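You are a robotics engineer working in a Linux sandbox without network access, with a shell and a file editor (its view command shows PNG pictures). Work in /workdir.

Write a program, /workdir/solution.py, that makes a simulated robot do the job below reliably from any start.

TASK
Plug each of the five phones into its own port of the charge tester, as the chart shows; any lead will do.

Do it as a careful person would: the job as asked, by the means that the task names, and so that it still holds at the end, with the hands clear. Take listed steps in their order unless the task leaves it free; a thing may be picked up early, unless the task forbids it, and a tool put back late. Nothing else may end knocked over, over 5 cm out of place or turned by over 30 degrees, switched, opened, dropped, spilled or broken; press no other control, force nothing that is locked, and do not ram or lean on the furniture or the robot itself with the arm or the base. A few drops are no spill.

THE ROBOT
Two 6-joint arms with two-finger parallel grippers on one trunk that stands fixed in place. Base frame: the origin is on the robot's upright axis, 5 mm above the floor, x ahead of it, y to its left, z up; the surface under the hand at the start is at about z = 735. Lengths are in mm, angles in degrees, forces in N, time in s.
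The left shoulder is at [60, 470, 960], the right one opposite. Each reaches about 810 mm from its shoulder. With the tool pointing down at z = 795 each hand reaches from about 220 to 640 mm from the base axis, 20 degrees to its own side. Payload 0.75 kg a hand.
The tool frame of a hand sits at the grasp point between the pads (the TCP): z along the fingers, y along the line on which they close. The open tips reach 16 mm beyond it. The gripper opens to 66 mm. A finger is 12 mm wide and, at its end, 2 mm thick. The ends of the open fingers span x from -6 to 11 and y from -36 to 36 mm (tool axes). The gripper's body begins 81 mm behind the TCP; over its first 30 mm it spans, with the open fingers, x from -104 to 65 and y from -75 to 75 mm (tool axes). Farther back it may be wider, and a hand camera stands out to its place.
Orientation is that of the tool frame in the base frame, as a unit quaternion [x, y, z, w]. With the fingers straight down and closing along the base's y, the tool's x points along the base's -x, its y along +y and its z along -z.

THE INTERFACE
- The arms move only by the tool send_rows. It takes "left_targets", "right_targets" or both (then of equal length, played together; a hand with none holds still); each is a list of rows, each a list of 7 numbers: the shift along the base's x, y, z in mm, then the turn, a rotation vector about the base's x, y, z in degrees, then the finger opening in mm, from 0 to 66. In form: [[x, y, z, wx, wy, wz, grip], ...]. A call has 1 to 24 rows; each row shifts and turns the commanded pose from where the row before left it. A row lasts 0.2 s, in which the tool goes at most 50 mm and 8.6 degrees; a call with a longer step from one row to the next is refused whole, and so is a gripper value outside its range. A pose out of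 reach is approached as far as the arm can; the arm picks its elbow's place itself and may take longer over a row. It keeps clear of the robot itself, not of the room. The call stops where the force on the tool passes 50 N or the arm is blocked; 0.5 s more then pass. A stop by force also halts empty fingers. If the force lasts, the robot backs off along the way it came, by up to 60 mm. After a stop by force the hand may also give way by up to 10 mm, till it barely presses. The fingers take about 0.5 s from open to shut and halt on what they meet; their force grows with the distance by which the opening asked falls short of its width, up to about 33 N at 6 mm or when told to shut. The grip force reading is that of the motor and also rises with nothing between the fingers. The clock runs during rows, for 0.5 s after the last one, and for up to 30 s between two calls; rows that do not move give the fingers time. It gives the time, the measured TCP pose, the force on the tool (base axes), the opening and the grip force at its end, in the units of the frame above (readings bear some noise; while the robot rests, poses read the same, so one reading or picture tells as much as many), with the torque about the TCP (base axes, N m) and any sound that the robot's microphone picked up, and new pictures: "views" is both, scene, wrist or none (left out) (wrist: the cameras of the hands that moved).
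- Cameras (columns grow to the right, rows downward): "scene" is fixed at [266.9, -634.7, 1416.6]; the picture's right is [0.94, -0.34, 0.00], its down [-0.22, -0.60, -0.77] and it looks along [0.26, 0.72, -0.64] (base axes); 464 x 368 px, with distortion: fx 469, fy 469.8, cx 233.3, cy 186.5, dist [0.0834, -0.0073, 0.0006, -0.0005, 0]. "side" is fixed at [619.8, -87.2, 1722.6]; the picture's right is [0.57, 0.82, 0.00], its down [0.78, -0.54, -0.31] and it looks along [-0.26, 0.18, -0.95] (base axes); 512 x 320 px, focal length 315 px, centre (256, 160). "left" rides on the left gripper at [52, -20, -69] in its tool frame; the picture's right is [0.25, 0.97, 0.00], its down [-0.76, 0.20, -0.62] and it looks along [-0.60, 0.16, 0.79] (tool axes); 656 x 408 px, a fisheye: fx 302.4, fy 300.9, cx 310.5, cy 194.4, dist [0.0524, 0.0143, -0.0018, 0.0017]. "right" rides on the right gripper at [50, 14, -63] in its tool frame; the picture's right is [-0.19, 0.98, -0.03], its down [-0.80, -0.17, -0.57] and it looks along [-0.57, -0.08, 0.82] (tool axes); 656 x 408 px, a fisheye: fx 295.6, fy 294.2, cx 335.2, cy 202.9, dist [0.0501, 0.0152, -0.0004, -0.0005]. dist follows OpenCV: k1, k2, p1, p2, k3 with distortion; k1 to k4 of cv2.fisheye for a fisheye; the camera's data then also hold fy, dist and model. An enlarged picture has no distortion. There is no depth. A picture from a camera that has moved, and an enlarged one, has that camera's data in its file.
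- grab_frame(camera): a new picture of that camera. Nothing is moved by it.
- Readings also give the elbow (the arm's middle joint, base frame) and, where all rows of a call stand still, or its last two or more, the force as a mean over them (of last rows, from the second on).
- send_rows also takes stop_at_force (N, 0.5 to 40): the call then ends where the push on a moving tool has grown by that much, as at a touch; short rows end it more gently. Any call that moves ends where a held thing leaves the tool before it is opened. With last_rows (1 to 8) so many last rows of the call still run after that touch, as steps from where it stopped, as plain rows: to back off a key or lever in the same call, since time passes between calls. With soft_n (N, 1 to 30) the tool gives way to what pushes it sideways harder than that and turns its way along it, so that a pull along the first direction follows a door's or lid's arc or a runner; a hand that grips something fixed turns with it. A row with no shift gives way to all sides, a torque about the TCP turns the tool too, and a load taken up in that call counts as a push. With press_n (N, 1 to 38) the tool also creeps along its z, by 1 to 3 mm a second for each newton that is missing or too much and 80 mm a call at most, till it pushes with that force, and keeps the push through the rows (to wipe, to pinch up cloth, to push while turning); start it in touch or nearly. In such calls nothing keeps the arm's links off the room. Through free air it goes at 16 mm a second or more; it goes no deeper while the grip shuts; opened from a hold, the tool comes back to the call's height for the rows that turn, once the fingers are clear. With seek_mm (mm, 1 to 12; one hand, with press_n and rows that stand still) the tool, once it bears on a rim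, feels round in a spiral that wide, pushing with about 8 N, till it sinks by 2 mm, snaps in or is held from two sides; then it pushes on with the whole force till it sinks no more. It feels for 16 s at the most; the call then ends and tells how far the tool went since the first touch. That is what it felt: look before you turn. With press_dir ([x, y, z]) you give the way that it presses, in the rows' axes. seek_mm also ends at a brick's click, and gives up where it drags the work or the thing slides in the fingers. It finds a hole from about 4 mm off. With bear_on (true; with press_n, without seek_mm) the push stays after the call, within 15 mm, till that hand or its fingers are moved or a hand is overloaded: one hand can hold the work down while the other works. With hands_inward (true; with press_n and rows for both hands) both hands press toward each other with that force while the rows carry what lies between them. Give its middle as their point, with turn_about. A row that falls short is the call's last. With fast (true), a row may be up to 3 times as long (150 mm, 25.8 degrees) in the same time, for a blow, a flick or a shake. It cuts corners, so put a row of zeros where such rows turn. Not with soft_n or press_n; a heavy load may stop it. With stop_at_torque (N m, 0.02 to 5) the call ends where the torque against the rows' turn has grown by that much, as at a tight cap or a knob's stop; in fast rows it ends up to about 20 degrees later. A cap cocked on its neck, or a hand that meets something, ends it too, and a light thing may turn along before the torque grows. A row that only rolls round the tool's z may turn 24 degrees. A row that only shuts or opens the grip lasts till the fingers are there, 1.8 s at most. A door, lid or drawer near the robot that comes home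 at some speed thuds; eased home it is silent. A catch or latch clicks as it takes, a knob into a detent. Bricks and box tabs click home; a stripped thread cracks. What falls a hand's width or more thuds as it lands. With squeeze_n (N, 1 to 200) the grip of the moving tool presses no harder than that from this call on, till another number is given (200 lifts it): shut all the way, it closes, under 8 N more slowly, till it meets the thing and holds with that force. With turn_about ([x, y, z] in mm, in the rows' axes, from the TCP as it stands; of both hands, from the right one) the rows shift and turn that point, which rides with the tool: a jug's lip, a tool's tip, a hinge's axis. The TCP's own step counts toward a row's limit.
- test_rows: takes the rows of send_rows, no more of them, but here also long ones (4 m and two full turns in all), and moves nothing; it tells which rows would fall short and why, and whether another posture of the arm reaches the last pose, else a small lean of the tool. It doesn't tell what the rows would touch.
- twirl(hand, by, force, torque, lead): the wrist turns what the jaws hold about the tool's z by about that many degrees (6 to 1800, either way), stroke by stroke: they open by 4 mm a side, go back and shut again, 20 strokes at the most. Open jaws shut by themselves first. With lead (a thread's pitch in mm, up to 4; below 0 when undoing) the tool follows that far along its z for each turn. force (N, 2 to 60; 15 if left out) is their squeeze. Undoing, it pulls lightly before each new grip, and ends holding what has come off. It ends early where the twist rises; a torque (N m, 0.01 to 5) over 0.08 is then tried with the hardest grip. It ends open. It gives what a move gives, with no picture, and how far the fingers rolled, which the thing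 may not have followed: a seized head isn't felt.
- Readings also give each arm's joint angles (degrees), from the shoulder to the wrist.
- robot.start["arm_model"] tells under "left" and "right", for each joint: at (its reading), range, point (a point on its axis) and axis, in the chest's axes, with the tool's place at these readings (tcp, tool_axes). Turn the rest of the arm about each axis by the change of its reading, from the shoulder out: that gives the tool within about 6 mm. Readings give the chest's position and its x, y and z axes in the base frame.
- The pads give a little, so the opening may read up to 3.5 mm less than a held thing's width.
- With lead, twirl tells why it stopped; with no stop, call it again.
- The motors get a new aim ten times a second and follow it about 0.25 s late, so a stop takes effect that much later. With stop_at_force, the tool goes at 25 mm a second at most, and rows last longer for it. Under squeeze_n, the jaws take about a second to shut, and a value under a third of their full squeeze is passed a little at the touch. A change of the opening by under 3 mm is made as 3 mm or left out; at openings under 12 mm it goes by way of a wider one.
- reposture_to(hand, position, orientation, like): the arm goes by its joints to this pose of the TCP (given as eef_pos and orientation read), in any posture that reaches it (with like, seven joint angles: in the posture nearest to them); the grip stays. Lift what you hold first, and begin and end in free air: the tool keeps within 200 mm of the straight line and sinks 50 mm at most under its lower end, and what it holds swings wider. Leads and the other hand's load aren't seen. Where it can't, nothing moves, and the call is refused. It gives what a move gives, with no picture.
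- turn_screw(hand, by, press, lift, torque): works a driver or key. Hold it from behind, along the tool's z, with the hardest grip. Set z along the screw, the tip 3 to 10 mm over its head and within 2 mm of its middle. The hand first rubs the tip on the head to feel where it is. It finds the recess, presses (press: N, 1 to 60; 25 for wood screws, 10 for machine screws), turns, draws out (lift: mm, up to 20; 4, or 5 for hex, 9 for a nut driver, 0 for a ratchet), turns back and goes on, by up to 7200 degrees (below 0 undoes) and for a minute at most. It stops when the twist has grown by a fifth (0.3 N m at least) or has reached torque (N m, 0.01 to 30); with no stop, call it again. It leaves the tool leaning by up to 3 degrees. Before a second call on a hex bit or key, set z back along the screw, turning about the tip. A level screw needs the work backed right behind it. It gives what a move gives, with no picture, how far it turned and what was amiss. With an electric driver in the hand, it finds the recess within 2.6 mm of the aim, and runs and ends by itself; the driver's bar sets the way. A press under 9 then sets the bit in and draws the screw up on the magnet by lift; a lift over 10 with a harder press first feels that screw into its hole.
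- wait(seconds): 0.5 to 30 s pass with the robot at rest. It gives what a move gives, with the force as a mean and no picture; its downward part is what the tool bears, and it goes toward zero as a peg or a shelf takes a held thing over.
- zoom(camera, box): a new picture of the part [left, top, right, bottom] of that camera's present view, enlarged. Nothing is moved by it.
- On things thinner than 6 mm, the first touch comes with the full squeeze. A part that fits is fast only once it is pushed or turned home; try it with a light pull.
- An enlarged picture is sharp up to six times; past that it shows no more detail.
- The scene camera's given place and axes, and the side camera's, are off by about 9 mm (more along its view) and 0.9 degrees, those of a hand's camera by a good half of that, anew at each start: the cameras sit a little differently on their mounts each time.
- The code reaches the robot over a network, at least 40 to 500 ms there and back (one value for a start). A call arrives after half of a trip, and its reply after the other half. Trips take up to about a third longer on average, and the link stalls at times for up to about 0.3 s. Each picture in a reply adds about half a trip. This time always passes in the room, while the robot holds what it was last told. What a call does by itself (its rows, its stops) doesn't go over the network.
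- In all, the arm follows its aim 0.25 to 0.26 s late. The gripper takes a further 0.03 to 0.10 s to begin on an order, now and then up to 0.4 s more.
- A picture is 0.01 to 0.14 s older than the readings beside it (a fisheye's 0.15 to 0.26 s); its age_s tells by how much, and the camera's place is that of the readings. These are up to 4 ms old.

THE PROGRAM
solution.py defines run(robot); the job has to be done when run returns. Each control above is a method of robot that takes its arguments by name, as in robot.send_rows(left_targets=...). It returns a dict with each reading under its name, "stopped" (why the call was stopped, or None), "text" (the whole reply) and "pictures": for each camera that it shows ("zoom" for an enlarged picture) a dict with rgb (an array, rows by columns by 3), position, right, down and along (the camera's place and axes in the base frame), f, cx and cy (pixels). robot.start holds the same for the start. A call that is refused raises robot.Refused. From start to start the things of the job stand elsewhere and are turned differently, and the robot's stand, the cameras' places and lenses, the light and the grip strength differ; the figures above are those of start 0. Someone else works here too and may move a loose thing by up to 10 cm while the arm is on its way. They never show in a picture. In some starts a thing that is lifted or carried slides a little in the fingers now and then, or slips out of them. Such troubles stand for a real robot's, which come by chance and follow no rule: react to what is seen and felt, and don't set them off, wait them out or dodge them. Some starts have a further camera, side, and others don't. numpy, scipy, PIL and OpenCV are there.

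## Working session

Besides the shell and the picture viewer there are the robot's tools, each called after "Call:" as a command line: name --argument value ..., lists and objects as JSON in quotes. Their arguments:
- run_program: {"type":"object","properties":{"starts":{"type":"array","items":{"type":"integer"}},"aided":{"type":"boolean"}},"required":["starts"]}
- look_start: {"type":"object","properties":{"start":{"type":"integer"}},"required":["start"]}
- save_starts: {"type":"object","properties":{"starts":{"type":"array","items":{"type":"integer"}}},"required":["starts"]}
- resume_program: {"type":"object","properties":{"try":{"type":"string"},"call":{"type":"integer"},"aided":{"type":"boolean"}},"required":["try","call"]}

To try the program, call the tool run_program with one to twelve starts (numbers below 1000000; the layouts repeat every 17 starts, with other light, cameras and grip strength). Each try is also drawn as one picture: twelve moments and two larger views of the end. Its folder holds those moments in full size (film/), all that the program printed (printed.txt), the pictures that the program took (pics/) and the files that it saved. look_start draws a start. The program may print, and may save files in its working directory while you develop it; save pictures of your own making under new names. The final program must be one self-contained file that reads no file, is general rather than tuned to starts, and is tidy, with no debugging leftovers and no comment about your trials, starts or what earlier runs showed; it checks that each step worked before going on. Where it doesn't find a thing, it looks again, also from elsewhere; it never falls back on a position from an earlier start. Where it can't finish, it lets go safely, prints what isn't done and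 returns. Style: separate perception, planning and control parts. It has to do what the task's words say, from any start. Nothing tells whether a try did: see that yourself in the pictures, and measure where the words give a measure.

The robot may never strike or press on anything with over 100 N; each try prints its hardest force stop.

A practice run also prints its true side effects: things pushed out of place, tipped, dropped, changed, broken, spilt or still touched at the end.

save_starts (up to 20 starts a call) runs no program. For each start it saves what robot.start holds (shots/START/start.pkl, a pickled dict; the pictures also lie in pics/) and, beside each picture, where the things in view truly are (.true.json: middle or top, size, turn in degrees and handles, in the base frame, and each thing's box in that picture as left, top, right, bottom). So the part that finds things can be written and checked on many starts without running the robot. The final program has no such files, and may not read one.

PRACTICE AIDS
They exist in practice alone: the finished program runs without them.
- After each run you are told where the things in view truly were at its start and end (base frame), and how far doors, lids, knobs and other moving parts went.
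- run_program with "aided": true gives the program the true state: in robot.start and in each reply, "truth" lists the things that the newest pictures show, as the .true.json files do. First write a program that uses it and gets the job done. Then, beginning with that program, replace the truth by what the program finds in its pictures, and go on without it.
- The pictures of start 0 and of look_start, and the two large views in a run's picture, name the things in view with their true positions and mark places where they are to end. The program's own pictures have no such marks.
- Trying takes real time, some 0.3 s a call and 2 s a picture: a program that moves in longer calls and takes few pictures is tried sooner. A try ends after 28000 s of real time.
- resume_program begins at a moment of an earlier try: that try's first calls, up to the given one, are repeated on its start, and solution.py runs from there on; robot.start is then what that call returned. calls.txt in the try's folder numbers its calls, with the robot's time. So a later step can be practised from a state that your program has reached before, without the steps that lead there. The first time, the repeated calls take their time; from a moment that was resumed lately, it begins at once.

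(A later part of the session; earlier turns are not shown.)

View /workdir/tmp/m.png

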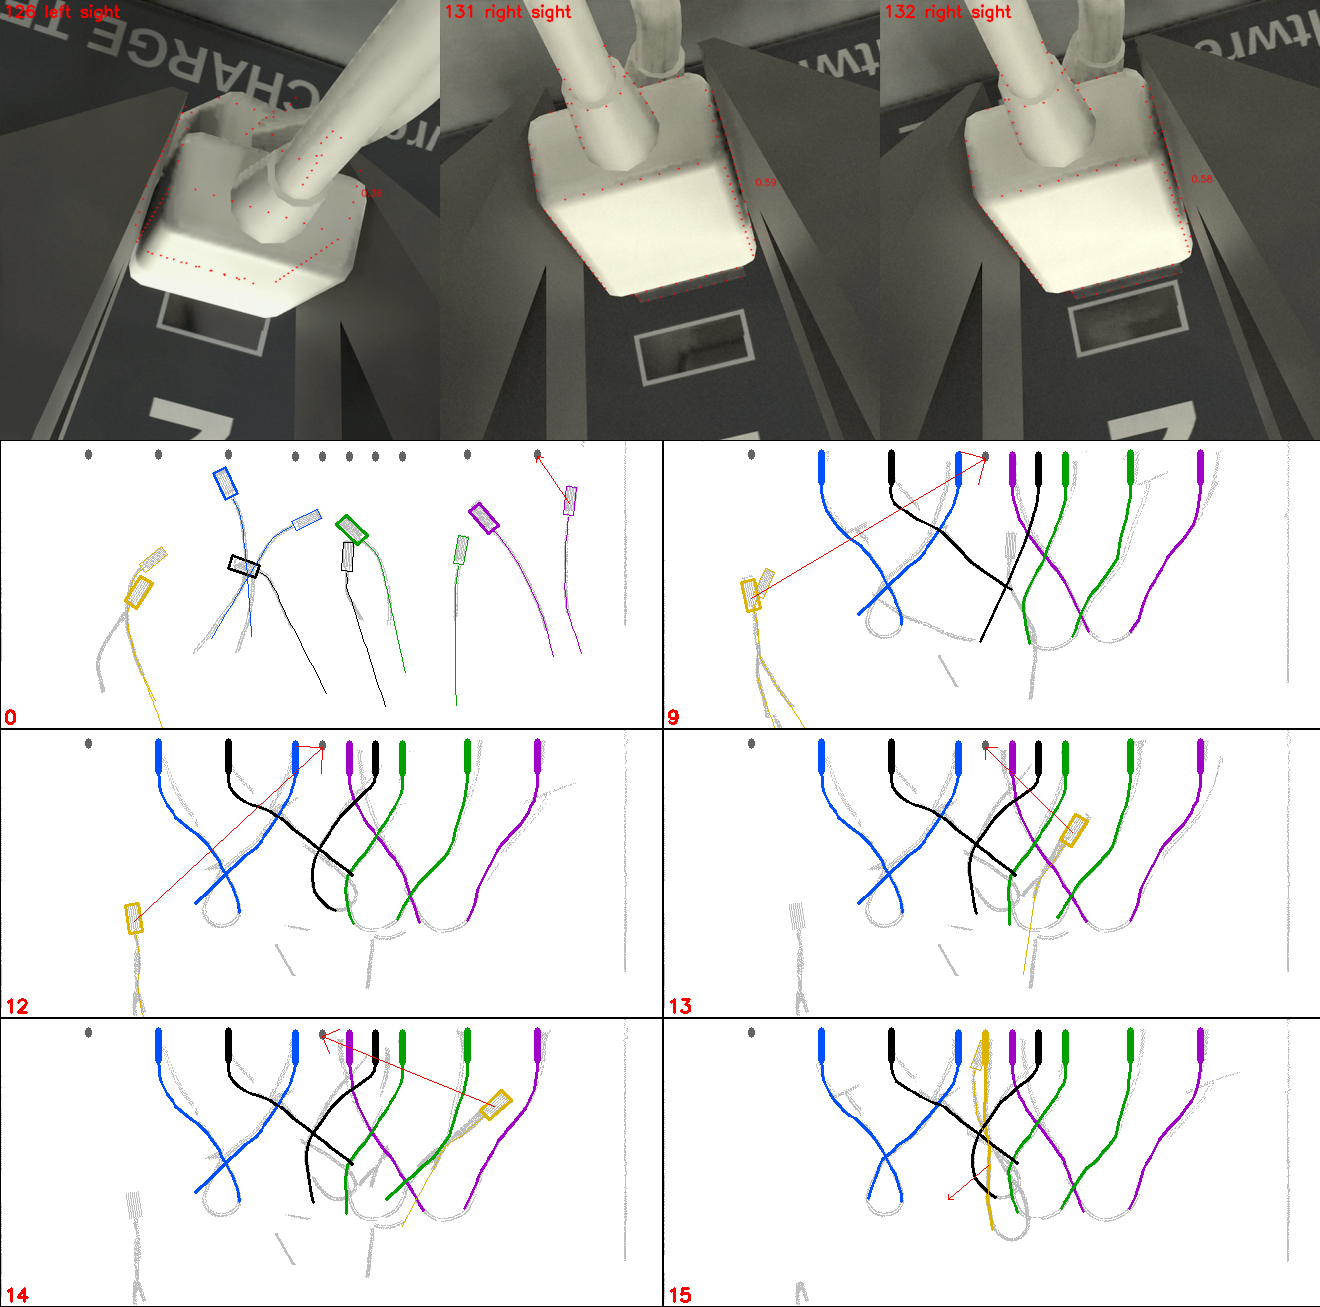

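```bash
cd /workdir && wc -l src/*.py && cat mk.sh
```

```text
  166 src/a_geometry.py
  266 src/b_vision.py
  212 src/c_model.py
  379 src/d_find.py
  322 src/e_plan.py
  179 src/f_arm.py
  131 src/g_survey.py
  229 src/h_handle.py
  142 src/i_job.py
   15 src/z_run.py
 2041 total
#!/bin/bash
cd /workdir
if [ -z "$1" ]; then cat src/[a-z]_*.py > solution.py; else cat src/[a-y]_*.py dev/debug.py dev/$1.py > solution.py; fi
python3 -m py_compile solution.py && wc -l solution.py
```

```bash
cd /workdir && cat src/h_handle.py src/i_job.py src/z_run.py
```

```text
# ======================================================================================================================
# Control: handling a plug
# ======================================================================================================================

PAD_GIVE = 1.05


class Grasp:
    """Takes a plug off the table and keeps track of its pose in the fingers."""

    def __init__(self, arm, rig, pinch):
        self.arm, self.rig, self.pinch, self.plug = arm, rig, pinch, pinch.plug
        self.hold = None

    def sight(self, views, spread):
        if self.pinch.part == "body":
            views.append(self.arm.look(self.plug.place, 80))
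            frame = find_lying_plug(views, self.arm.width, self.plug, spread)
            if frame is None:
                raise NotThere(f"the {self.plug} does not lie as it seemed to")
            self.plug.frame = frame

    def land(self):
        """Set the open fingers down on the table to either side of the plug."""
        arm, table, views = self.arm, self.rig.table, []
        arm.opening = self.pinch.opening
        arm.move(raised(self.pinch.landing(table), 80), raised(self.pinch.landing(table), 50))
        self.sight(views, [3, 3, 0.5, 2, 2, 4, 0.005])
        glide = Glide(arm, (0, 0, -1))
        glide.back_off(self.pinch.landing(table), 30)
        glide.advance(self.pinch.landing(table), -17)
        glide.correct(0.8)
        self.sight(views, [1, 1, 1, 3, 3, 1, 0.005])
        landing = self.pinch.landing(table)
        glide.advance(landing, -11, rows=3)
        glide.correct(0.5)
        glide.advance(landing, 1.2)
        if apply(arm.tool, CORNER)[2] > max(table + 2.5, self.plug.place[2] + 0.5):
            raise Trouble(f"a finger did not get down beside the {self.plug}")

    def close(self, tolerance=0.6):
        """Shut the fingers. Their opening tells whether they have the plug, and nothing else with it."""
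        self.arm.grip(0)
        excess = self.arm.width + PAD_GIVE - self.pinch.width
        if not -2 < excess < tolerance:
            other_kind = abs(excess) > 3 and self.pinch.part == "body"
            raise (NotThere if other_kind else Trouble)(f"the fingers closed to {self.arm.width} mm on the {self.plug}")
        seen = inverse(self.arm.tool) @ self.plug.frame
        pitch = -np.degrees(np.arcsin(self.plug.frame[2, 0]))
        self.hold = inverse(self.pinch.tool(np.eye(4))) @ pose(turn=(0, pitch, 0))
        self.hold[[0, 2], 3] = seen[[0, 2], 3]

    def lift(self):
        """Draw the plug out from under whatever hangs over it, and raise it."""
        behind = apply(inverse(self.rig.frame), self.plug.place)[0]
        drawn = pose(-self.rig.frame[:3, 0] * max(behind + 60, 10)) @ self.arm.tool
        self.arm.move(raised(self.arm.tool, 5), raised(drawn, 12), raised(drawn, 58), step=12)

    def take(self):
        self.land()
        self.close()
        if self.pinch.part == "body":
            self.lift()

    def check(self, view):
        """See how the plug lies in the fingers now."""
        hold = find_held_plug(view, self.arm.width, self.plug, self.hold)
        if hold is None or self.arm.width < self.pinch.width - 3.5:
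            raise Trouble(f"the {self.plug} has slipped in the fingers")
        self.hold = hold

    def lay_down(self, step):
        if self.pinch.part == "body":
            self.arm.move(raised(step.goal, 58), step=18)
            self.arm.move(raised(step.goal, 1.5), step=8)
        else:
            self.arm.move(raised(self.arm.tool, 8), raised(step.goal, 8), raised(step.goal, 4), step=6)
        self.plug.frame = step.rest

    def let_go(self):
        arm = self.arm
        if arm.opening == 0:
            arm.grip(max(arm.width, self.pinch.width) + 7)
        self.hold = None
        back = -arm.tool[:3, 2]
        arm.send([(*back * 8, 0, 0, 0)] * 3 + [(*back * 6 + (0, 0, 12), 0, 0, 0)] * 3 + [np.zeros(6)] * 2)


class Insertion:
    """Finds a socket's mouth with the nose of a held plug, and presses the plug home."""
    OFFSETS = grid(np.arange(-3, 3.1, 0.2), np.arange(-3, 3.1, 0.2))
    CATCH, FORCE_LIMIT = 0.95, 57

    def __init__(self, grasp, socket):
        self.grasp, self.arm, self.socket = grasp, grasp.arm, socket
        self.mouth, self.stop = socket.frame.copy(), socket.frame[:3, 3]
        self.length = socket.kind.plug.nose[0] * grasp.plug.scale
        self.glide = Glide(self.arm, socket.frame[:3, 0], self.tip[:3, 3])
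        self.misses = []

    @property
    def tip(self):
        return self.grasp.hold @ pose((self.socket.kind.plug.reach * self.grasp.plug.scale, 0, 0))

    @property
    def offset(self):
        """Where the nose's tip is, seen from the mouth."""
        return (inverse(self.mouth) @ self.arm.tool @ self.tip)[:3, 3]

    def tool_at(self, *offset):
        return self.mouth @ pose(offset) @ self.socket.entry(self.arm.side) @ inverse(self.tip)

    def lookout(self):
        """The tool's pose from which the camera sees most of the socket between the fingers."""
        rim = apply(self.mouth, self.socket.kind.rim.lines[0] * 1.5)
        return min((self.tool_at(-15, aside, -self.grasp.pinch.lean / 10) for aside in range(-9, 10)),
                   key=lambda tool: Fingers(self.arm.width).hide(self.arm.mount[:3, 3], apply(inverse(tool), rim)).sum())

    def sight(self, contact=None):
        """Measure the plug and the mouth in one picture, or from above if the hand hides the mouth."""
        self.arm.move(self.lookout(), step=10)
        view = self.arm.look(apply(self.arm.tool @ self.grasp.hold, (5, 0, 1)), 60)
        self.grasp.check(view)
        if not self.locate(view, 1.5, contact):
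            self.arm.move(self.tool_at(-14, -16 * np.sign(self.arm.mount[1, 3]), 42), step=15)
            self.locate(self.arm.look(self.mouth[:3, 3], 60), 2.5, contact)
            self.arm.move(self.tool_at(-15, 0, 0), step=10)

    def locate(self, view, spread, contact):
        """Put the mouth on its line of sight. A phone may have slid along its rack, and where the tool has had
        contact beside the mouth, that tells best how far ahead it is."""
        fit = find_socket(view, replace(self.socket, frame=self.mouth), self.grasp.plug.scale, self.arm.width, spread, 0.45)
        if fit:
            ray = (fit.place - view.eye) / ((fit.place - view.eye) @ self.mouth[:3, 0])
            slid = (self.mouth[2, 3] - fit.place[2]) / ray[2] * (self.socket.kind is SLIM)
            if contact is not None and slid > -0.8:
                felt = (inverse(self.mouth) @ contact @ self.tip)[0, 3]
                slid += 0.8 * np.clip(felt - 0.4 - slid, -4, 3)
                self.stop = fit.place + slid * ray
            self.mouth[:3, 3] = fit.place + slid * ray * (contact is not None or slid < -1.7)
        return fit is not None

    def catches(self, offset):
        return 1 / (1 + (np.abs(self.OFFSETS - offset).max(1) / self.CATCH) ** 6)

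    def touch(self):
        """Set the nose on the spot where the mouth most likely is."""
        odds = (1 + (self.OFFSETS ** 2 / (0.8, 1.4)).sum(1)) ** -3.0
        for miss in self.misses:
            odds *= 1 - 0.85 * self.catches(apply(inverse(self.mouth), miss)[1:])
        target = self.tool_at(0, *max(self.OFFSETS, key=lambda offset: self.catches(offset) @ odds))
        self.glide.back_off(target, 16)
        for distance, share in ((-8, 0.8), (-3.5, 0.5)):
            self.glide.advance(target, distance)
            self.glide.correct(share)
        self.glide.advance(target, 1.5)
        self.misses.append((self.arm.tool @ self.tip)[:3, 3])
        return target

    @property
    def slack(self):
        """How far a phone will slide before it meets its stop."""
        return max(0, apply(inverse(self.mouth), self.stop)[0])

    def press(self, target, extra=0):
        """Push on, the harder the deeper the nose is, until the plug snaps home. Tells whether it did."""
        snaps, force, depth = self.arm.heard.count("snap"), 3, self.offset[0]
        with contextlib.suppress(Stopped):
            while self.arm.heard.count("snap") == snaps:
                self.glide.advance(target, depth + 2.5, force=force)
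                gain, depth = self.offset[0] - depth, self.offset[0]
                force += 5 * (gain < 1.2)
                allowed = np.interp(depth - self.slack, (1, 2.4, 2.8, 4.5, 5), (8, 13, 18, 18, 28))
                slid_off = depth > self.slack + self.length + 6 or np.abs(self.offset[1:]).max() > 3.5
                if slid_off or force > extra + min(allowed, self.FORCE_LIMIT - self.arm.force):
                    break
        self.glide.advance(target, self.offset[0])
        return self.arm.heard.count("snap") > snaps

    def looks_home(self):
        """Whether the nose is deep in the mouth, and not merely pushed back in the fingers."""
        if self.offset[0] > self.slack + self.length - 2:
            self.grasp.check(self.arm.look(apply(self.arm.tool, self.grasp.hold[:3, 3]), 60))
        return self.offset[0] > self.slack + self.length - 2 and np.abs(self.offset[1:]).max() < 2.8

    def carry_out(self):
        self.arm.move(self.tool_at(-38, 0, 22), raised(self.lookout(), 20), step=18)
        contact = None
        for attempt in range(7):
            self.sight(contact)
            target = self.touch()
            if self.press(target, 10 * (attempt % 3 == 2)) or self.looks_home():
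                return
            contact = self.arm.tool
            self.glide.back_off(target, 4, rows=8)
            self.arm.move(self.tool_at(-12, 0, 0), step=4)
        raise Trouble(f"the {self.grasp.plug} does not go into {self.socket.name}")


def sight_seat(arm, rig, socket):
    place = apply(socket.frame, (-18, 0, 0))
    arm.opening = 66
    face(arm, place, heading_of(socket.frame), 25, 50, 20)
    return find_seated_plug(arm.look(place, 70), socket, rig.scale(socket.kind))


def press_home(arm, lean, rig, socket, seat, extra):
    """Take hold of a plug that stands out of its socket, and push it in."""
    plug = Plug(socket.kind, socket.lead, socket.frame, rig.scale(socket.kind))
    plug.frame = socket.frame @ socket.entry(arm.side) @ pose((seat[0, 3] - plug.half[0], 0, 0))
    grasp = Grasp(arm, rig, body_pinches(plug, [lean])[0])
    tool = grasp.pinch.tool(plug.frame)
    arm.opening = grasp.pinch.width + 10
    arm.move(raised(tool, 45), raised(tool, 25))
    try:
        glide = Glide(arm, (0, 0, -1))
        glide.back_off(tool, 30)
        glide.advance(tool, -12)
        glide.correct(0.8)
        glide.advance(tool, 0)
        grasp.close(tolerance=1.5)
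        insertion = Insertion(grasp, socket)
        target = insertion.tool_at(0, 0, 0)
        insertion.glide.back_off(target, -insertion.offset[0])
        return insertion.press(target, extra)
    finally:
        grasp.let_go()


# ======================================================================================================================
# The job
# ======================================================================================================================

class Job:
    MOST_STEPS, MOST_SWEEPS = 45, 12

    def __init__(self, arms):
        self.arms = arms
        self.rig, colours = survey(arms)
        order = match_colours(sight_chart(arms, self.rig), [colours[phone] for phone in self.rig.phones])
        self.pairs = [(port, self.rig.phones[index]) for port, index in zip(self.rig.ports, order)]
        for port, phone in self.pairs:
            phone.name = f"the phone for {port.name}"
        self.bench = Bench(self.rig)
        self.planner = Planner(arms, self.rig, self.bench, self.pairs)
        self.steps = self.sweeps = 0

    @property
    def empty_sockets(self):
        return [socket for pair in self.pairs for socket in pair if not socket.lead]

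    def use(self, arm):
        for other in self.arms:
            if other is not arm and not other.parked:
                other.park()
        return arm

    def look_at(self, place, height=270):
        arm = self.use(self.planner.arms_for(place)[0])
        arm.opening = 66
        place = np.r_[place[:2], self.rig.table]
        self.bench.take_in(look_down(arm, place, height, 120), arm.width, place)

    def sweep(self):
        """Look over the table before the rig, each time from other places."""
        behind, first, height = ((-85, 10, 290), (-170, 60, 290), (-50, 50, 230), (-130, -40, 240))[self.sweeps % 4]
        self.sweeps += 1
        for across in np.arange(self.rig.span[0] + first, self.rig.span[1] + 60, 120):
            self.look_at(apply(self.rig.frame, (behind, across, 0)), height)
        for plug in self.planner.wishes():
            if plug.merit < 0.42:
                self.look_at(plug.place, 220)

    def next_step(self):
        """The best step, planned on new pictures of the places that it touches."""
        for looks in itertools.count():
            step = self.planner.next_step()
            stale = [place for place in step.places[:3 if looks < 6 else 1] if not self.bench.is_fresh(place)] if step else []
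            if not stale:
                return step
            self.look_at(stale[0])

    def put_back(self, grasp, socket):
        """Lay a plug that is still in the fingers on a free spot, unless its nose is in the socket."""
        arm, plug = grasp.arm, grasp.plug
        if grasp.hold is not None and arm.width > 6:
            plug.frame = arm.tool @ grasp.hold
            if np.linalg.norm(plug.place - socket.frame[:3, 3]) > plug.kind.plug.reach * plug.scale - 3:
                arm.send([(*self.rig.frame[:3, 0] * -3, 0, 0, 0)] * 4 + [(-2, 0, 6, 0, 0, 0)] * 4)
                if step := self.planner.setting_down(arm, grasp.pinch, socket):
                    grasp.lay_down(step)

    def check_seat(self, socket):
        """See whether a plug is home in a socket, and press it home if not. Tells whether all was well at once."""
        for attempt in range(4):
            arm, lean = min(self.planner.servers[socket], key=lambda server: server[0].parked)
            seat = sight_seat(self.use(arm), self.rig, socket)
            socket.home = is_home(seat, socket.presses)
            if seat is None:
                socket.lead, socket.presses = None, 0
                del self.bench.hanging[socket]
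            if seat is None or socket.home or attempt == 3:
                return socket.home and attempt == 0
            print(f"Pressing the plug in {socket.name} home.")
            with contextlib.suppress(Trouble):
                snapped = press_home(arm, lean, self.rig, socket, seat, 5 * attempt)
                socket.presses = 1 if snapped else socket.presses + 1
            arm.park()

    def carry_out(self, step):
        arm, plug, socket = self.use(step.arm), step.pinch.plug, step.socket
        grasp, offered = Grasp(arm, self.rig, step.pinch), False
        self.steps += 1
        self.planner.note(step)
        self.bench.watched.clear()
        try:
            grasp.take()
            self.planner.bind(plug.colour, socket)
            if step.goal is None:
                offered = True
                Insertion(grasp, socket).carry_out()
            else:
                grasp.lay_down(step)
            grasp.let_go()
        except Trouble as trouble:
            print(f"Trying anew, since {trouble}.")
            if isinstance(trouble, NotThere):
                self.bench.mistaken.append(replace(plug))
            with contextlib.suppress(Trouble):
                self.put_back(grasp, socket)
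            with contextlib.suppress(Trouble):
                grasp.let_go()
            arm.park()
        if offered:
            socket.lead, self.bench.hanging[socket] = plug.colour, hanging_course(plug, socket, self.rig.table)
            self.check_seat(socket)
        if socket.lead:
            self.bench.candidates = [other for other in self.bench.candidates if not other.overlaps(plug)]
        else:
            self.look_at(plug.place)

    def inspect(self):
        """Check every plug that was put in. Tells whether all were home."""
        for arm in self.arms:
            arm.heard = ""
        sockets = sorted((socket for socket in self.rig.sockets if socket.lead), key=lambda socket: socket.frame[1, 3])
        return all([self.check_seat(socket) for socket in sockets])

    def go_on(self):
        """Do what comes next. Tells whether the job is done."""
        if not self.empty_sockets or any("pop" in arm.heard for arm in self.arms):
            self.steps += 3
            return self.inspect() and not self.empty_sockets
        all_found = len(self.planner.wishes()) == len(self.empty_sockets)
        if (all_found or self.sweeps >= 2 + self.steps // 6) and (step := self.next_step()):
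            self.carry_out(step)
        else:
            self.sweep()
        return False

    def finish(self):
        while self.steps < self.MOST_STEPS and self.sweeps < self.MOST_SWEEPS:
            try:
                if self.go_on():
                    return
            except Trouble as trouble:
                print(f"Looking anew, since {trouble}.")
                self.steps += 1
                self.use(None)


def run(robot):
    arms, job = [Arm(robot, name) for name in ("left", "right")], None
    try:
        for arm in arms:
            arm.park()
        job = Job(arms)
        job.finish()
    except Trouble as trouble:
        print(f"Giving up, since {trouble}.")
    for arm in arms:
        with contextlib.suppress(Trouble):
            arm.opening = max(arm.opening, 30)
            arm.park()
    undone = [socket.name for pair in job.pairs for socket in pair if not socket.home] if job else ["any socket"]
    print(f"Not done: no plug is home in {', '.join(undone)}." if undone else "All five phones are plugged in.")
```

```bash
cd /workdir && cat src/e_plan.py
```

```text
# ======================================================================================================================
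# Planning
# ======================================================================================================================

LEANS = (28, 22, 34, 16, 40, 45, 10)
BODY_GRIP = -3
COVER_COST, HINDRANCE_COST, OUT_OF_REACH_COST, REPEAT_COST, MOVE_COST = 8, 6, 5, 2.5, 1.8


def exposure(frames, cord, doubt, lean=LEANS[0]):
    """How surely, from 0 to 1, a cord passes where the fingers would close on plugs in given poses."""
    x, y, z = np.moveaxis((cord - frames[..., None, :3, 3]) @ frames[..., :3, :3], -1, 0)
    rear = -8 - z.clip(0) * np.tan(np.radians(lean + 11))
    distances = np.hypot(x - np.clip(x, rear, -2), y) - np.interp(z, (0, 10), (4, 10)) - 0.4 * doubt
    return np.clip(1 - distances.min(-1) / doubt, 0, 1)


def meet(lines, others):
    """Whether each of some lines crosses each of some others, seen from above."""
    return np.array([[KDTree(line[:, :2]).query(other[:, :2])[0].min() < 6 for other in others] for line in lines])


def hanging_course(plug, socket, table):
    """Where a plug's cord will hang once it is plugged in."""
    part = np.linspace(0, 1, 25)[:, None]
    start, bend = apply(socket.frame, [(-31, 0, 0), (-75, 0, 0)])
    course = (1 - part) ** 2 * start + 2 * part * (1 - part) * bend + part ** 2 * plug.pivot
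    course[:, 2] = table + sag(np.linalg.norm((course - start)[:, :2], axis=1))
    return course


@dataclass(eq=False)
class Pinch:
    """A way of taking a lying plug by its body or cord. The spot is a pose on the table, in the plug's frame."""
    plug: Plug
    part: str
    spot: np.ndarray
    width: float
    lean: float

    def tool(self, frame):
        """The tool's pose while it holds the plug in a level pose."""
        return frame @ self.spot @ hand_pose((0, 0, 0), 0, self.lean)

    def gaps(self):
        """The free room for the fingers to the left and to the right."""
        x, y, _ = apply(inverse(self.spot), self.plug.marks).T
        beside = y[(x > -1.5 - 7 * np.tan(np.radians(self.lean + 11))) & (x < 10.5)]
        return np.array([np.sort(np.r_[np.abs(beside[beside * side > 0]) - self.width / 2, [16] * 3])[2]
                         for side in (1, -1)])

    @property
    def leeways(self):
        return np.clip((self.gaps - 2.5) / 2, 1.5, 5)

    @property
    def opening(self):
        return self.width + self.leeways.sum()

    def landing(self, table):
        """The tool's pose when the open fingers stand on the table. It goes along with a plug that lies well tilted."""
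        roll = np.degrees(np.arcsin(self.plug.frame[2, 1])) * (self.part == "body")
        roll -= np.clip(roll, -12, 12)
        height = table + self.plug.half[2] + np.radians(abs(roll)) * self.opening / 2
        frame = level((*self.plug.place[:2], height), heading_of(self.plug.frame)) @ pose(turn=(roll, 0, 0))
        return self.tool(frame) @ pose((0, self.leeways @ (0.5, -0.5), 0))

    @property
    def risk(self):
        return np.interp(self.gaps - 4 * (self.part == "cord"), (-1, 1.5, 4, 8), (7, 4, 1.5, 0)).sum()


def body_pinches(plug, leans=LEANS):
    return [Pinch(plug, "body", pose((along, 0, -plug.half[2])), 2 * plug.half[1], lean)
            for along in (BODY_GRIP, -7, 0) for lean in leans]


def cord_pinches(plug, index):
    place = (*plug.cord[index, :2], plug.place[2] - plug.half[2])
    heading = bearing(plug.cord[index - 2] - plug.cord[index + 1])
    return [Pinch(plug, "cord", inverse(plug.frame) @ level(place, heading + turn), 2 * PlugShape.CORD, lean)
            for turn in (0, 180) for lean in (12, 0, 25, 38)]


def shifts(plug, rig):
    """Ways to lay a plug down before the rig, about as its cord would turn it.

    Gives the poses to which it is carried, those in which it comes to rest and how unsure each way is.
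    """
    spots = apply(rig.frame, grid(np.arange(-190, -40, 14.0), np.arange(*rig.span, 12.0), (0,)))
    spots[:, 2] = rig.table + plug.half[2]
    for other in rig.sockets:
        if other.lead == plug.colour:
            spots = spots[np.linalg.norm(spots - other.frame[:3, 3], axis=1) < 330]
    spots, turns = np.repeat(spots, 3, 0), np.tile((0, -20, 20), len(spots))
    headings = bearing(spots - plug.pivot) + wrap(heading_of(plug.frame) - bearing(plug.place - plug.pivot)) / 2 + turns
    rests = np.array([level(spot, heading) for spot, heading in zip(spots, headings)])
    pushed = np.linalg.norm(plug.place - plug.pivot) - np.linalg.norm(spots - plug.pivot, axis=1)
    way = np.linalg.norm(spots - plug.place, axis=1)
    return rests, rests, way / 150 + np.abs(turns) / 40 + pushed.clip(0) / 30 + (20 - way).clip(0) / 5


def tows(plug, spot):
    """Ways to drag a plug backwards by a spot of its cord, in the same form. It trails behind like a cart."""
    grip = (plug.frame @ spot)[:3, 3]
    length, carried, rests, doubts = np.linalg.norm(plug.place - grip), [], [], []
    for turn, way in itertools.product((0, -30, 30, -55, 55), (30, 45, 60, 80)):
        heading = bearing(plug.place - grip) + turn
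        shift = apply(level((0, 0, 0), heading), (-way, 0, 0))
        lag = 2 * np.degrees(np.arctan(np.tan(np.radians(turn) / 2) * np.exp(-way / length)))
        place = apply(level(grip + shift, heading - lag), (length, 0, plug.half[2]))
        carried.append(pose(shift) @ plug.frame)
        rests.append(level(place, heading_of(plug.frame) + turn - lag))
        doubts.append(way / 100 + length / 200)
    return np.array(carried), np.array(rests), np.array(doubts)


def obstacles(rig):
    """Points on the fronts of the tester and the racks, and on the plugs in them."""
    across = np.arange(*rig.span, 6.0)
    points = [apply(rig.frame, np.c_[behind, across, rig.table - rig.frame[2, 3] + height])
              for behind, height in (rig.front(across, part) for part in (0.1, 0.4, 0.65, 1))]
    return np.vstack(points + [apply(socket.frame, grid((-38, -24, -12), (-7, 0, 7), (-4, 4)))
                               for socket in rig.sockets if socket.lead])


def hand_is_clear(tool, opening, points):
    """Whether neither the fingers nor the gripper's body and camera touch any of some points on their way down."""
    fingers = Solid(np.vstack([grid(xs, (-opening / 2 - thick, opening / 2 + thick), (z,))
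                               for xs, thick, z in (((-2, 8), 2, 16), ((-13, 14), 15, -14), ((-25, 25), 35, -81))]))
    body = Solid(grid((-104, 75), (-75, 75), (-75, -200)))
    points = apply(inverse(tool), points - grid((0,), (0,), range(0, 45, 7))[:, None])
    return min(fingers.distance(points).min(), body.distance(points).min()) > 2


class Crossings:
    """Tells how much the cord of each loose plug, once that is plugged in, would hinder each of the others."""

    def __init__(self, wishes, table):
        self.plugs, self.others = list(wishes), 1 - np.eye(len(wishes))
        self.frames = np.array([plug.frame for plug in wishes])
        self.courses = np.array([hanging_course(plug, socket, table) for plug, socket in wishes.items()])
        self.covers = exposure(self.frames, self.courses[:, None], 18) * self.others
        mouths = np.array([socket.frame @ pose((-25, 0, -20)) for socket in wishes.values()])
        ends = collections.Counter(plug.colour for plug in wishes)
        dragged = np.array([plug.frame @ pose((40 * (ends[plug.colour] > 1), 0, 0)) for plug in wishes])
        near = exposure(mouths, self.courses[:, None], 10) + exposure(dragged, self.courses[:, None], 25)
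        ways = np.linspace(self.frames[:, :3, 3], (mouths @ pose((-30, 0, 0)))[:, :3, 3], 30, axis=1)
        hooks = meet(self.courses, [plug.cord for plug in wishes]) * (0.3 + 2 * meet(self.courses, ways))
        self.hindrances = (HINDRANCE_COST * self.covers + (near + hooks) * self.others).sum(1)
        self.hindrances += np.linalg.norm(ways[:, -1] - ways[:, 0], axis=1) / 200

    def outlook(self, prices, plug, rests, awkwardness):
        """What the next plugging would cost with a plug in each of some other poses, and what harm it does there."""
        index = self.plugs.index(plug)
        covered = exposure(rests[:, None], self.courses, 18) * self.others[index]
        costs = prices + self.hindrances + HINDRANCE_COST * (covered - self.covers[:, index])
        costs += (awkwardness - np.nan_to_num(prices[index], posinf=0)).clip(0)[:, None]
        costs[:, index] = awkwardness + self.hindrances[index]
        cords = np.linspace(rests[:, :3, 3], plug.pivot, 25, axis=1)
        return costs.min(1) + covered.sum(1) + 3 * exposure(self.frames, cords[:, None], 14) @ self.others[index]


@dataclass
class Step:
    """Take a plug and plug it into its socket, or, given a goal for the tool, bring it to rest in a better pose."""
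    cost: float
    arm: object
    pinch: Pinch
    socket: Socket
    goal: np.ndarray = None
    rest: np.ndarray = None

    @property
    def places(self):
        frames = (self.pinch.plug.frame, self.pinch.plug.frame @ self.pinch.spot, self.rest)
        return [frame[:3, 3] for frame in frames if frame is not None]


class Planner:
    def __init__(self, arms, rig, bench, pairs):
        self.arms, self.rig, self.bench, self.pairs = arms, rig, bench, pairs
        self.servers = {socket: self.find_servers(socket) for socket in rig.sockets}
        self.tried, self.moves, self.bound = collections.defaultdict(list), collections.Counter(), {}

    def find_servers(self, socket):
        """Each (arm, lean) with which a plug gets into a socket."""
        for socket.skew in range(6):
            servers = [(arm, lean) for arm in self.arms for lean in LEANS if arm.model.reaches(
                *(socket.frame @ socket.entry(arm.side) @ hand_pose((x, 0, -4), 0, lean) for x in (-45, -12)))]
            if servers:
                break
        return servers

    def arms_for(self, place):
        return sorted(self.arms, key=lambda arm: -arm.side * place[1])

    def bind(self, colour, socket):
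        self.bound[colour] = next(pair for pair in self.pairs if socket in pair)

    def wishes(self):
        """The socket for each loose plug. Leads that are not yet bound go to the phones in the order in which they lie."""
        plugs, leads = self.bench.loose_plugs(), dict(self.bound)
        colours = sorted({plug.colour for plug in plugs} - set(leads))
        pairs = [pair for pair in self.pairs if pair not in leads.values()]

        def way(colour, phone):
            ends = [plug for plug in plugs if plug.colour == colour]
            middle = np.mean([plug.cord[-8:] for plug in ends], (0, 1))
            return np.sum((middle - phone.frame[:3, 3]) ** 2) - 1e6 * sum(plug.merit for plug in ends)

        costs = np.reshape([way(colour, phone) for colour in colours for _, phone in pairs], (len(colours), len(pairs)))
        leads.update({colours[i]: pairs[j] for i, j in zip(*linear_sum_assignment(costs))})
        return {plug: socket for plug in plugs for socket in leads.get(plug.colour, ()) if socket.kind is plug.kind}

    def note(self, step):
        """Remember a step, so that it is tried in another way if it comes to nothing."""
        name = str(step.pinch.plug)
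        self.tried[name].append((step.places[1], step.arm, step.pinch.lean, step.goal is None))
        self.moves[name] += step.goal is not None

    def cover(self, frames, lean=LEANS[0]):
        return COVER_COST * sum(exposure(frames, cord, 10, lean) for cord in self.bench.hanging.values())

    def price(self, pinch):
        spot = raised(pinch.plug.frame @ pinch.spot, 4)
        crossing = sum(exposure(spot, other.cord, 6) for other in self.bench.loose_plugs() if other is not pinch.plug)
        repeats = sum(np.linalg.norm(place - spot[:3, 3]) < 14 for place, *_ in self.tried[str(pinch.plug)])
        return pinch.risk + self.cover(spot, pinch.lean) + 2 * crossing + REPEAT_COST * repeats

    def takers(self, pinches, servers=None):
        """Each (price, arm, pinch) that can be carried out, the safest first."""
        points, before = obstacles(self.rig), [how for _, *how in self.tried[str(pinches[0].plug)]]
        strained = {arm: lean for arm, lean in sorted(servers or (), key=lambda server: -server[1])}
        offers = [(price + before.count([arm, pinch.lean, bool(servers)]) + (strained.get(arm) == pinch.lean), arm, pinch)
                  for price, pinch in zip(map(self.price, pinches), pinches) for arm in self.arms_for(pinch.plug.place)
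                  if servers is None or (arm, pinch.lean) in servers]
        for price, arm, pinch in sorted(offers, key=lambda offer: round(2 * offer[0])):
            landing = pinch.landing(self.rig.table)
            if hand_is_clear(landing, pinch.opening, points) and arm.model.reaches(raised(landing, 80), landing):
                yield price, arm, pinch

    def plugging(self, plug, socket):
        return next((Step(*taker, socket) for taker in self.takers(body_pinches(plug), self.servers[socket])), None)

    def remoteness(self, frames, socket):
        """How far poses of a plug are from the easy reach of the arms that serve its socket."""
        excess = np.min([arm.model.span(frames @ hand_pose((BODY_GRIP, 0, -4), 0, lean)) - arm.model.stretch
                         for arm, lean in self.servers[socket]], 0)
        return np.interp(excess, (-65, -45, -15, 400), (0, 0.7, OUT_OF_REACH_COST, OUT_OF_REACH_COST + 16))

    def awkwardness(self, plug, socket, rests):
        """How hard it would be to plug a plug in from each of some poses."""
        marks = self.bench.marks[(plug.off_cord(self.bench.marks) > 6)
                                 & (np.abs(apply(inverse(plug.frame), self.bench.marks) / (26, 14, 99)).max(1) > 1)]
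        axes = rests[:, None, :3, 3] + rests[:, None, :3, 0] * np.array([[-12], [0], [8]])
        room = KDTree(marks).query(axes)[0].min(1)
        askew = np.abs(wrap(bearing(rests[:, :, 0]) - heading_of(self.rig.frame))) - 50
        cramped = TrueArm.NEAREST_TO_TRUNK[0] + 90 - rests[:, 0, 3]
        return (np.interp(room, (9, 16, 28), (5, 1.5, 0)) + askew.clip(0) / 30 + cramped.clip(0) / 15
                + self.cover(rests) + self.remoteness(rests, socket))

    def can_plug_from(self, rest, socket):
        return any(arm.model.reaches(raised(tool, 80), tool) and hand_is_clear(tool, 26, obstacles(self.rig))
                   for arm, lean in self.servers[socket] for tool in [rest @ hand_pose((BODY_GRIP, 0, -4), 0, lean)])

    def best_way(self, takers, socket, carried, rests, costs, limit=np.inf):
        """The cheapest of some ways to move a plug that can be carried out, or None if none is below a limit."""
        best, points = None, obstacles(self.rig)
        for index in np.argsort(costs):
            for price, arm, pinch in takers:
                cost = costs[index] + price
                goal = pinch.tool(carried[index]) if cost < limit else None
                if goal is not None and arm.model.reaches(raised(goal, 60), goal) and hand_is_clear(goal, 26, points):
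                    if not self.can_plug_from(rests[index], socket):
                        cost += 3 + max(OUT_OF_REACH_COST - self.remoteness(rests[index], socket), 0)
                    if cost < limit:
                        best, limit = Step(cost, arm, pinch, socket, goal, rests[index]), cost
                    break
        return best

    def movings(self, plug, socket, outlook, limit):
        """Steps that bring a plug to a better pose, by its body or by its cord."""
        spots = sorted((cord_pinches(plug, index) for index in range(3, 16)),
                       key=lambda pinches: self.price(pinches[0]) + np.linalg.norm(pinches[0].spot[:3, 3]) / 100)
        for pinches in [body_pinches(plug, (22, 10, 34, 0, 42))] + spots[:5:2]:
            takers = list(itertools.islice(self.takers(pinches), 7))
            if takers and takers[0][0] < limit:
                by_cord = pinches[0].part == "cord"
                carried, rests, doubts = tows(plug, pinches[0].spot) if by_cord else shifts(plug, self.rig)
                costs = doubts + outlook(plug, rests, self.awkwardness(plug, socket, rests))
                costs += by_cord * self.cover(carried @ pinches[0].spot @ pose((0, 0, 8)), 0) / 2
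                if step := self.best_way(takers, socket, carried, rests, costs, limit):
                    limit = step.cost
                    yield step

    def setting_down(self, arm, pinch, socket):
        """The step that lays a held plug on a free spot, or None."""
        carried, rests, doubts = shifts(pinch.plug, self.rig)
        return self.best_way([(0, arm, pinch)], socket, carried, rests, doubts + self.awkwardness(pinch.plug, socket, rests))

    def next_step(self):
        """Plug in what is safe to take and hinders no other plug. A plug that no arm can plug in from where it lies is
        moved while there is room; others are only moved where that makes the very next plugging much easier."""
        wishes = self.wishes()
        if not wishes:
            return None
        crossings = Crossings(wishes, self.rig.table)
        direct = [self.plugging(plug, socket) for plug, socket in wishes.items()]
        doubts = np.interp([plug.merit for plug in wishes], (0.3, 0.4), (4, 0))
        prices = np.array([step.cost if step else np.inf for step in direct]) + doubts
        steps = [replace(step, cost=cost) for step, cost in zip(direct, prices + crossings.hindrances) if step]
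        for (plug, socket), plugging, doubt in zip(wishes.items(), direct, doubts):
            extra = doubt + MOVE_COST * (self.moves[str(plug)] + 1 if plugging else self.moves[str(plug)] / 3 - 1)
            limit = min([np.inf] + [step.cost for step in steps]) - extra
            if limit > 0.8:
                outlook = functools.partial(crossings.outlook, prices)
                steps += [replace(step, cost=step.cost + extra) for step in self.movings(plug, socket, outlook, limit)]
        return min(steps, key=lambda step: step.cost + 0.3 * (not self.bench.is_fresh(step.places[0])), default=None)
```

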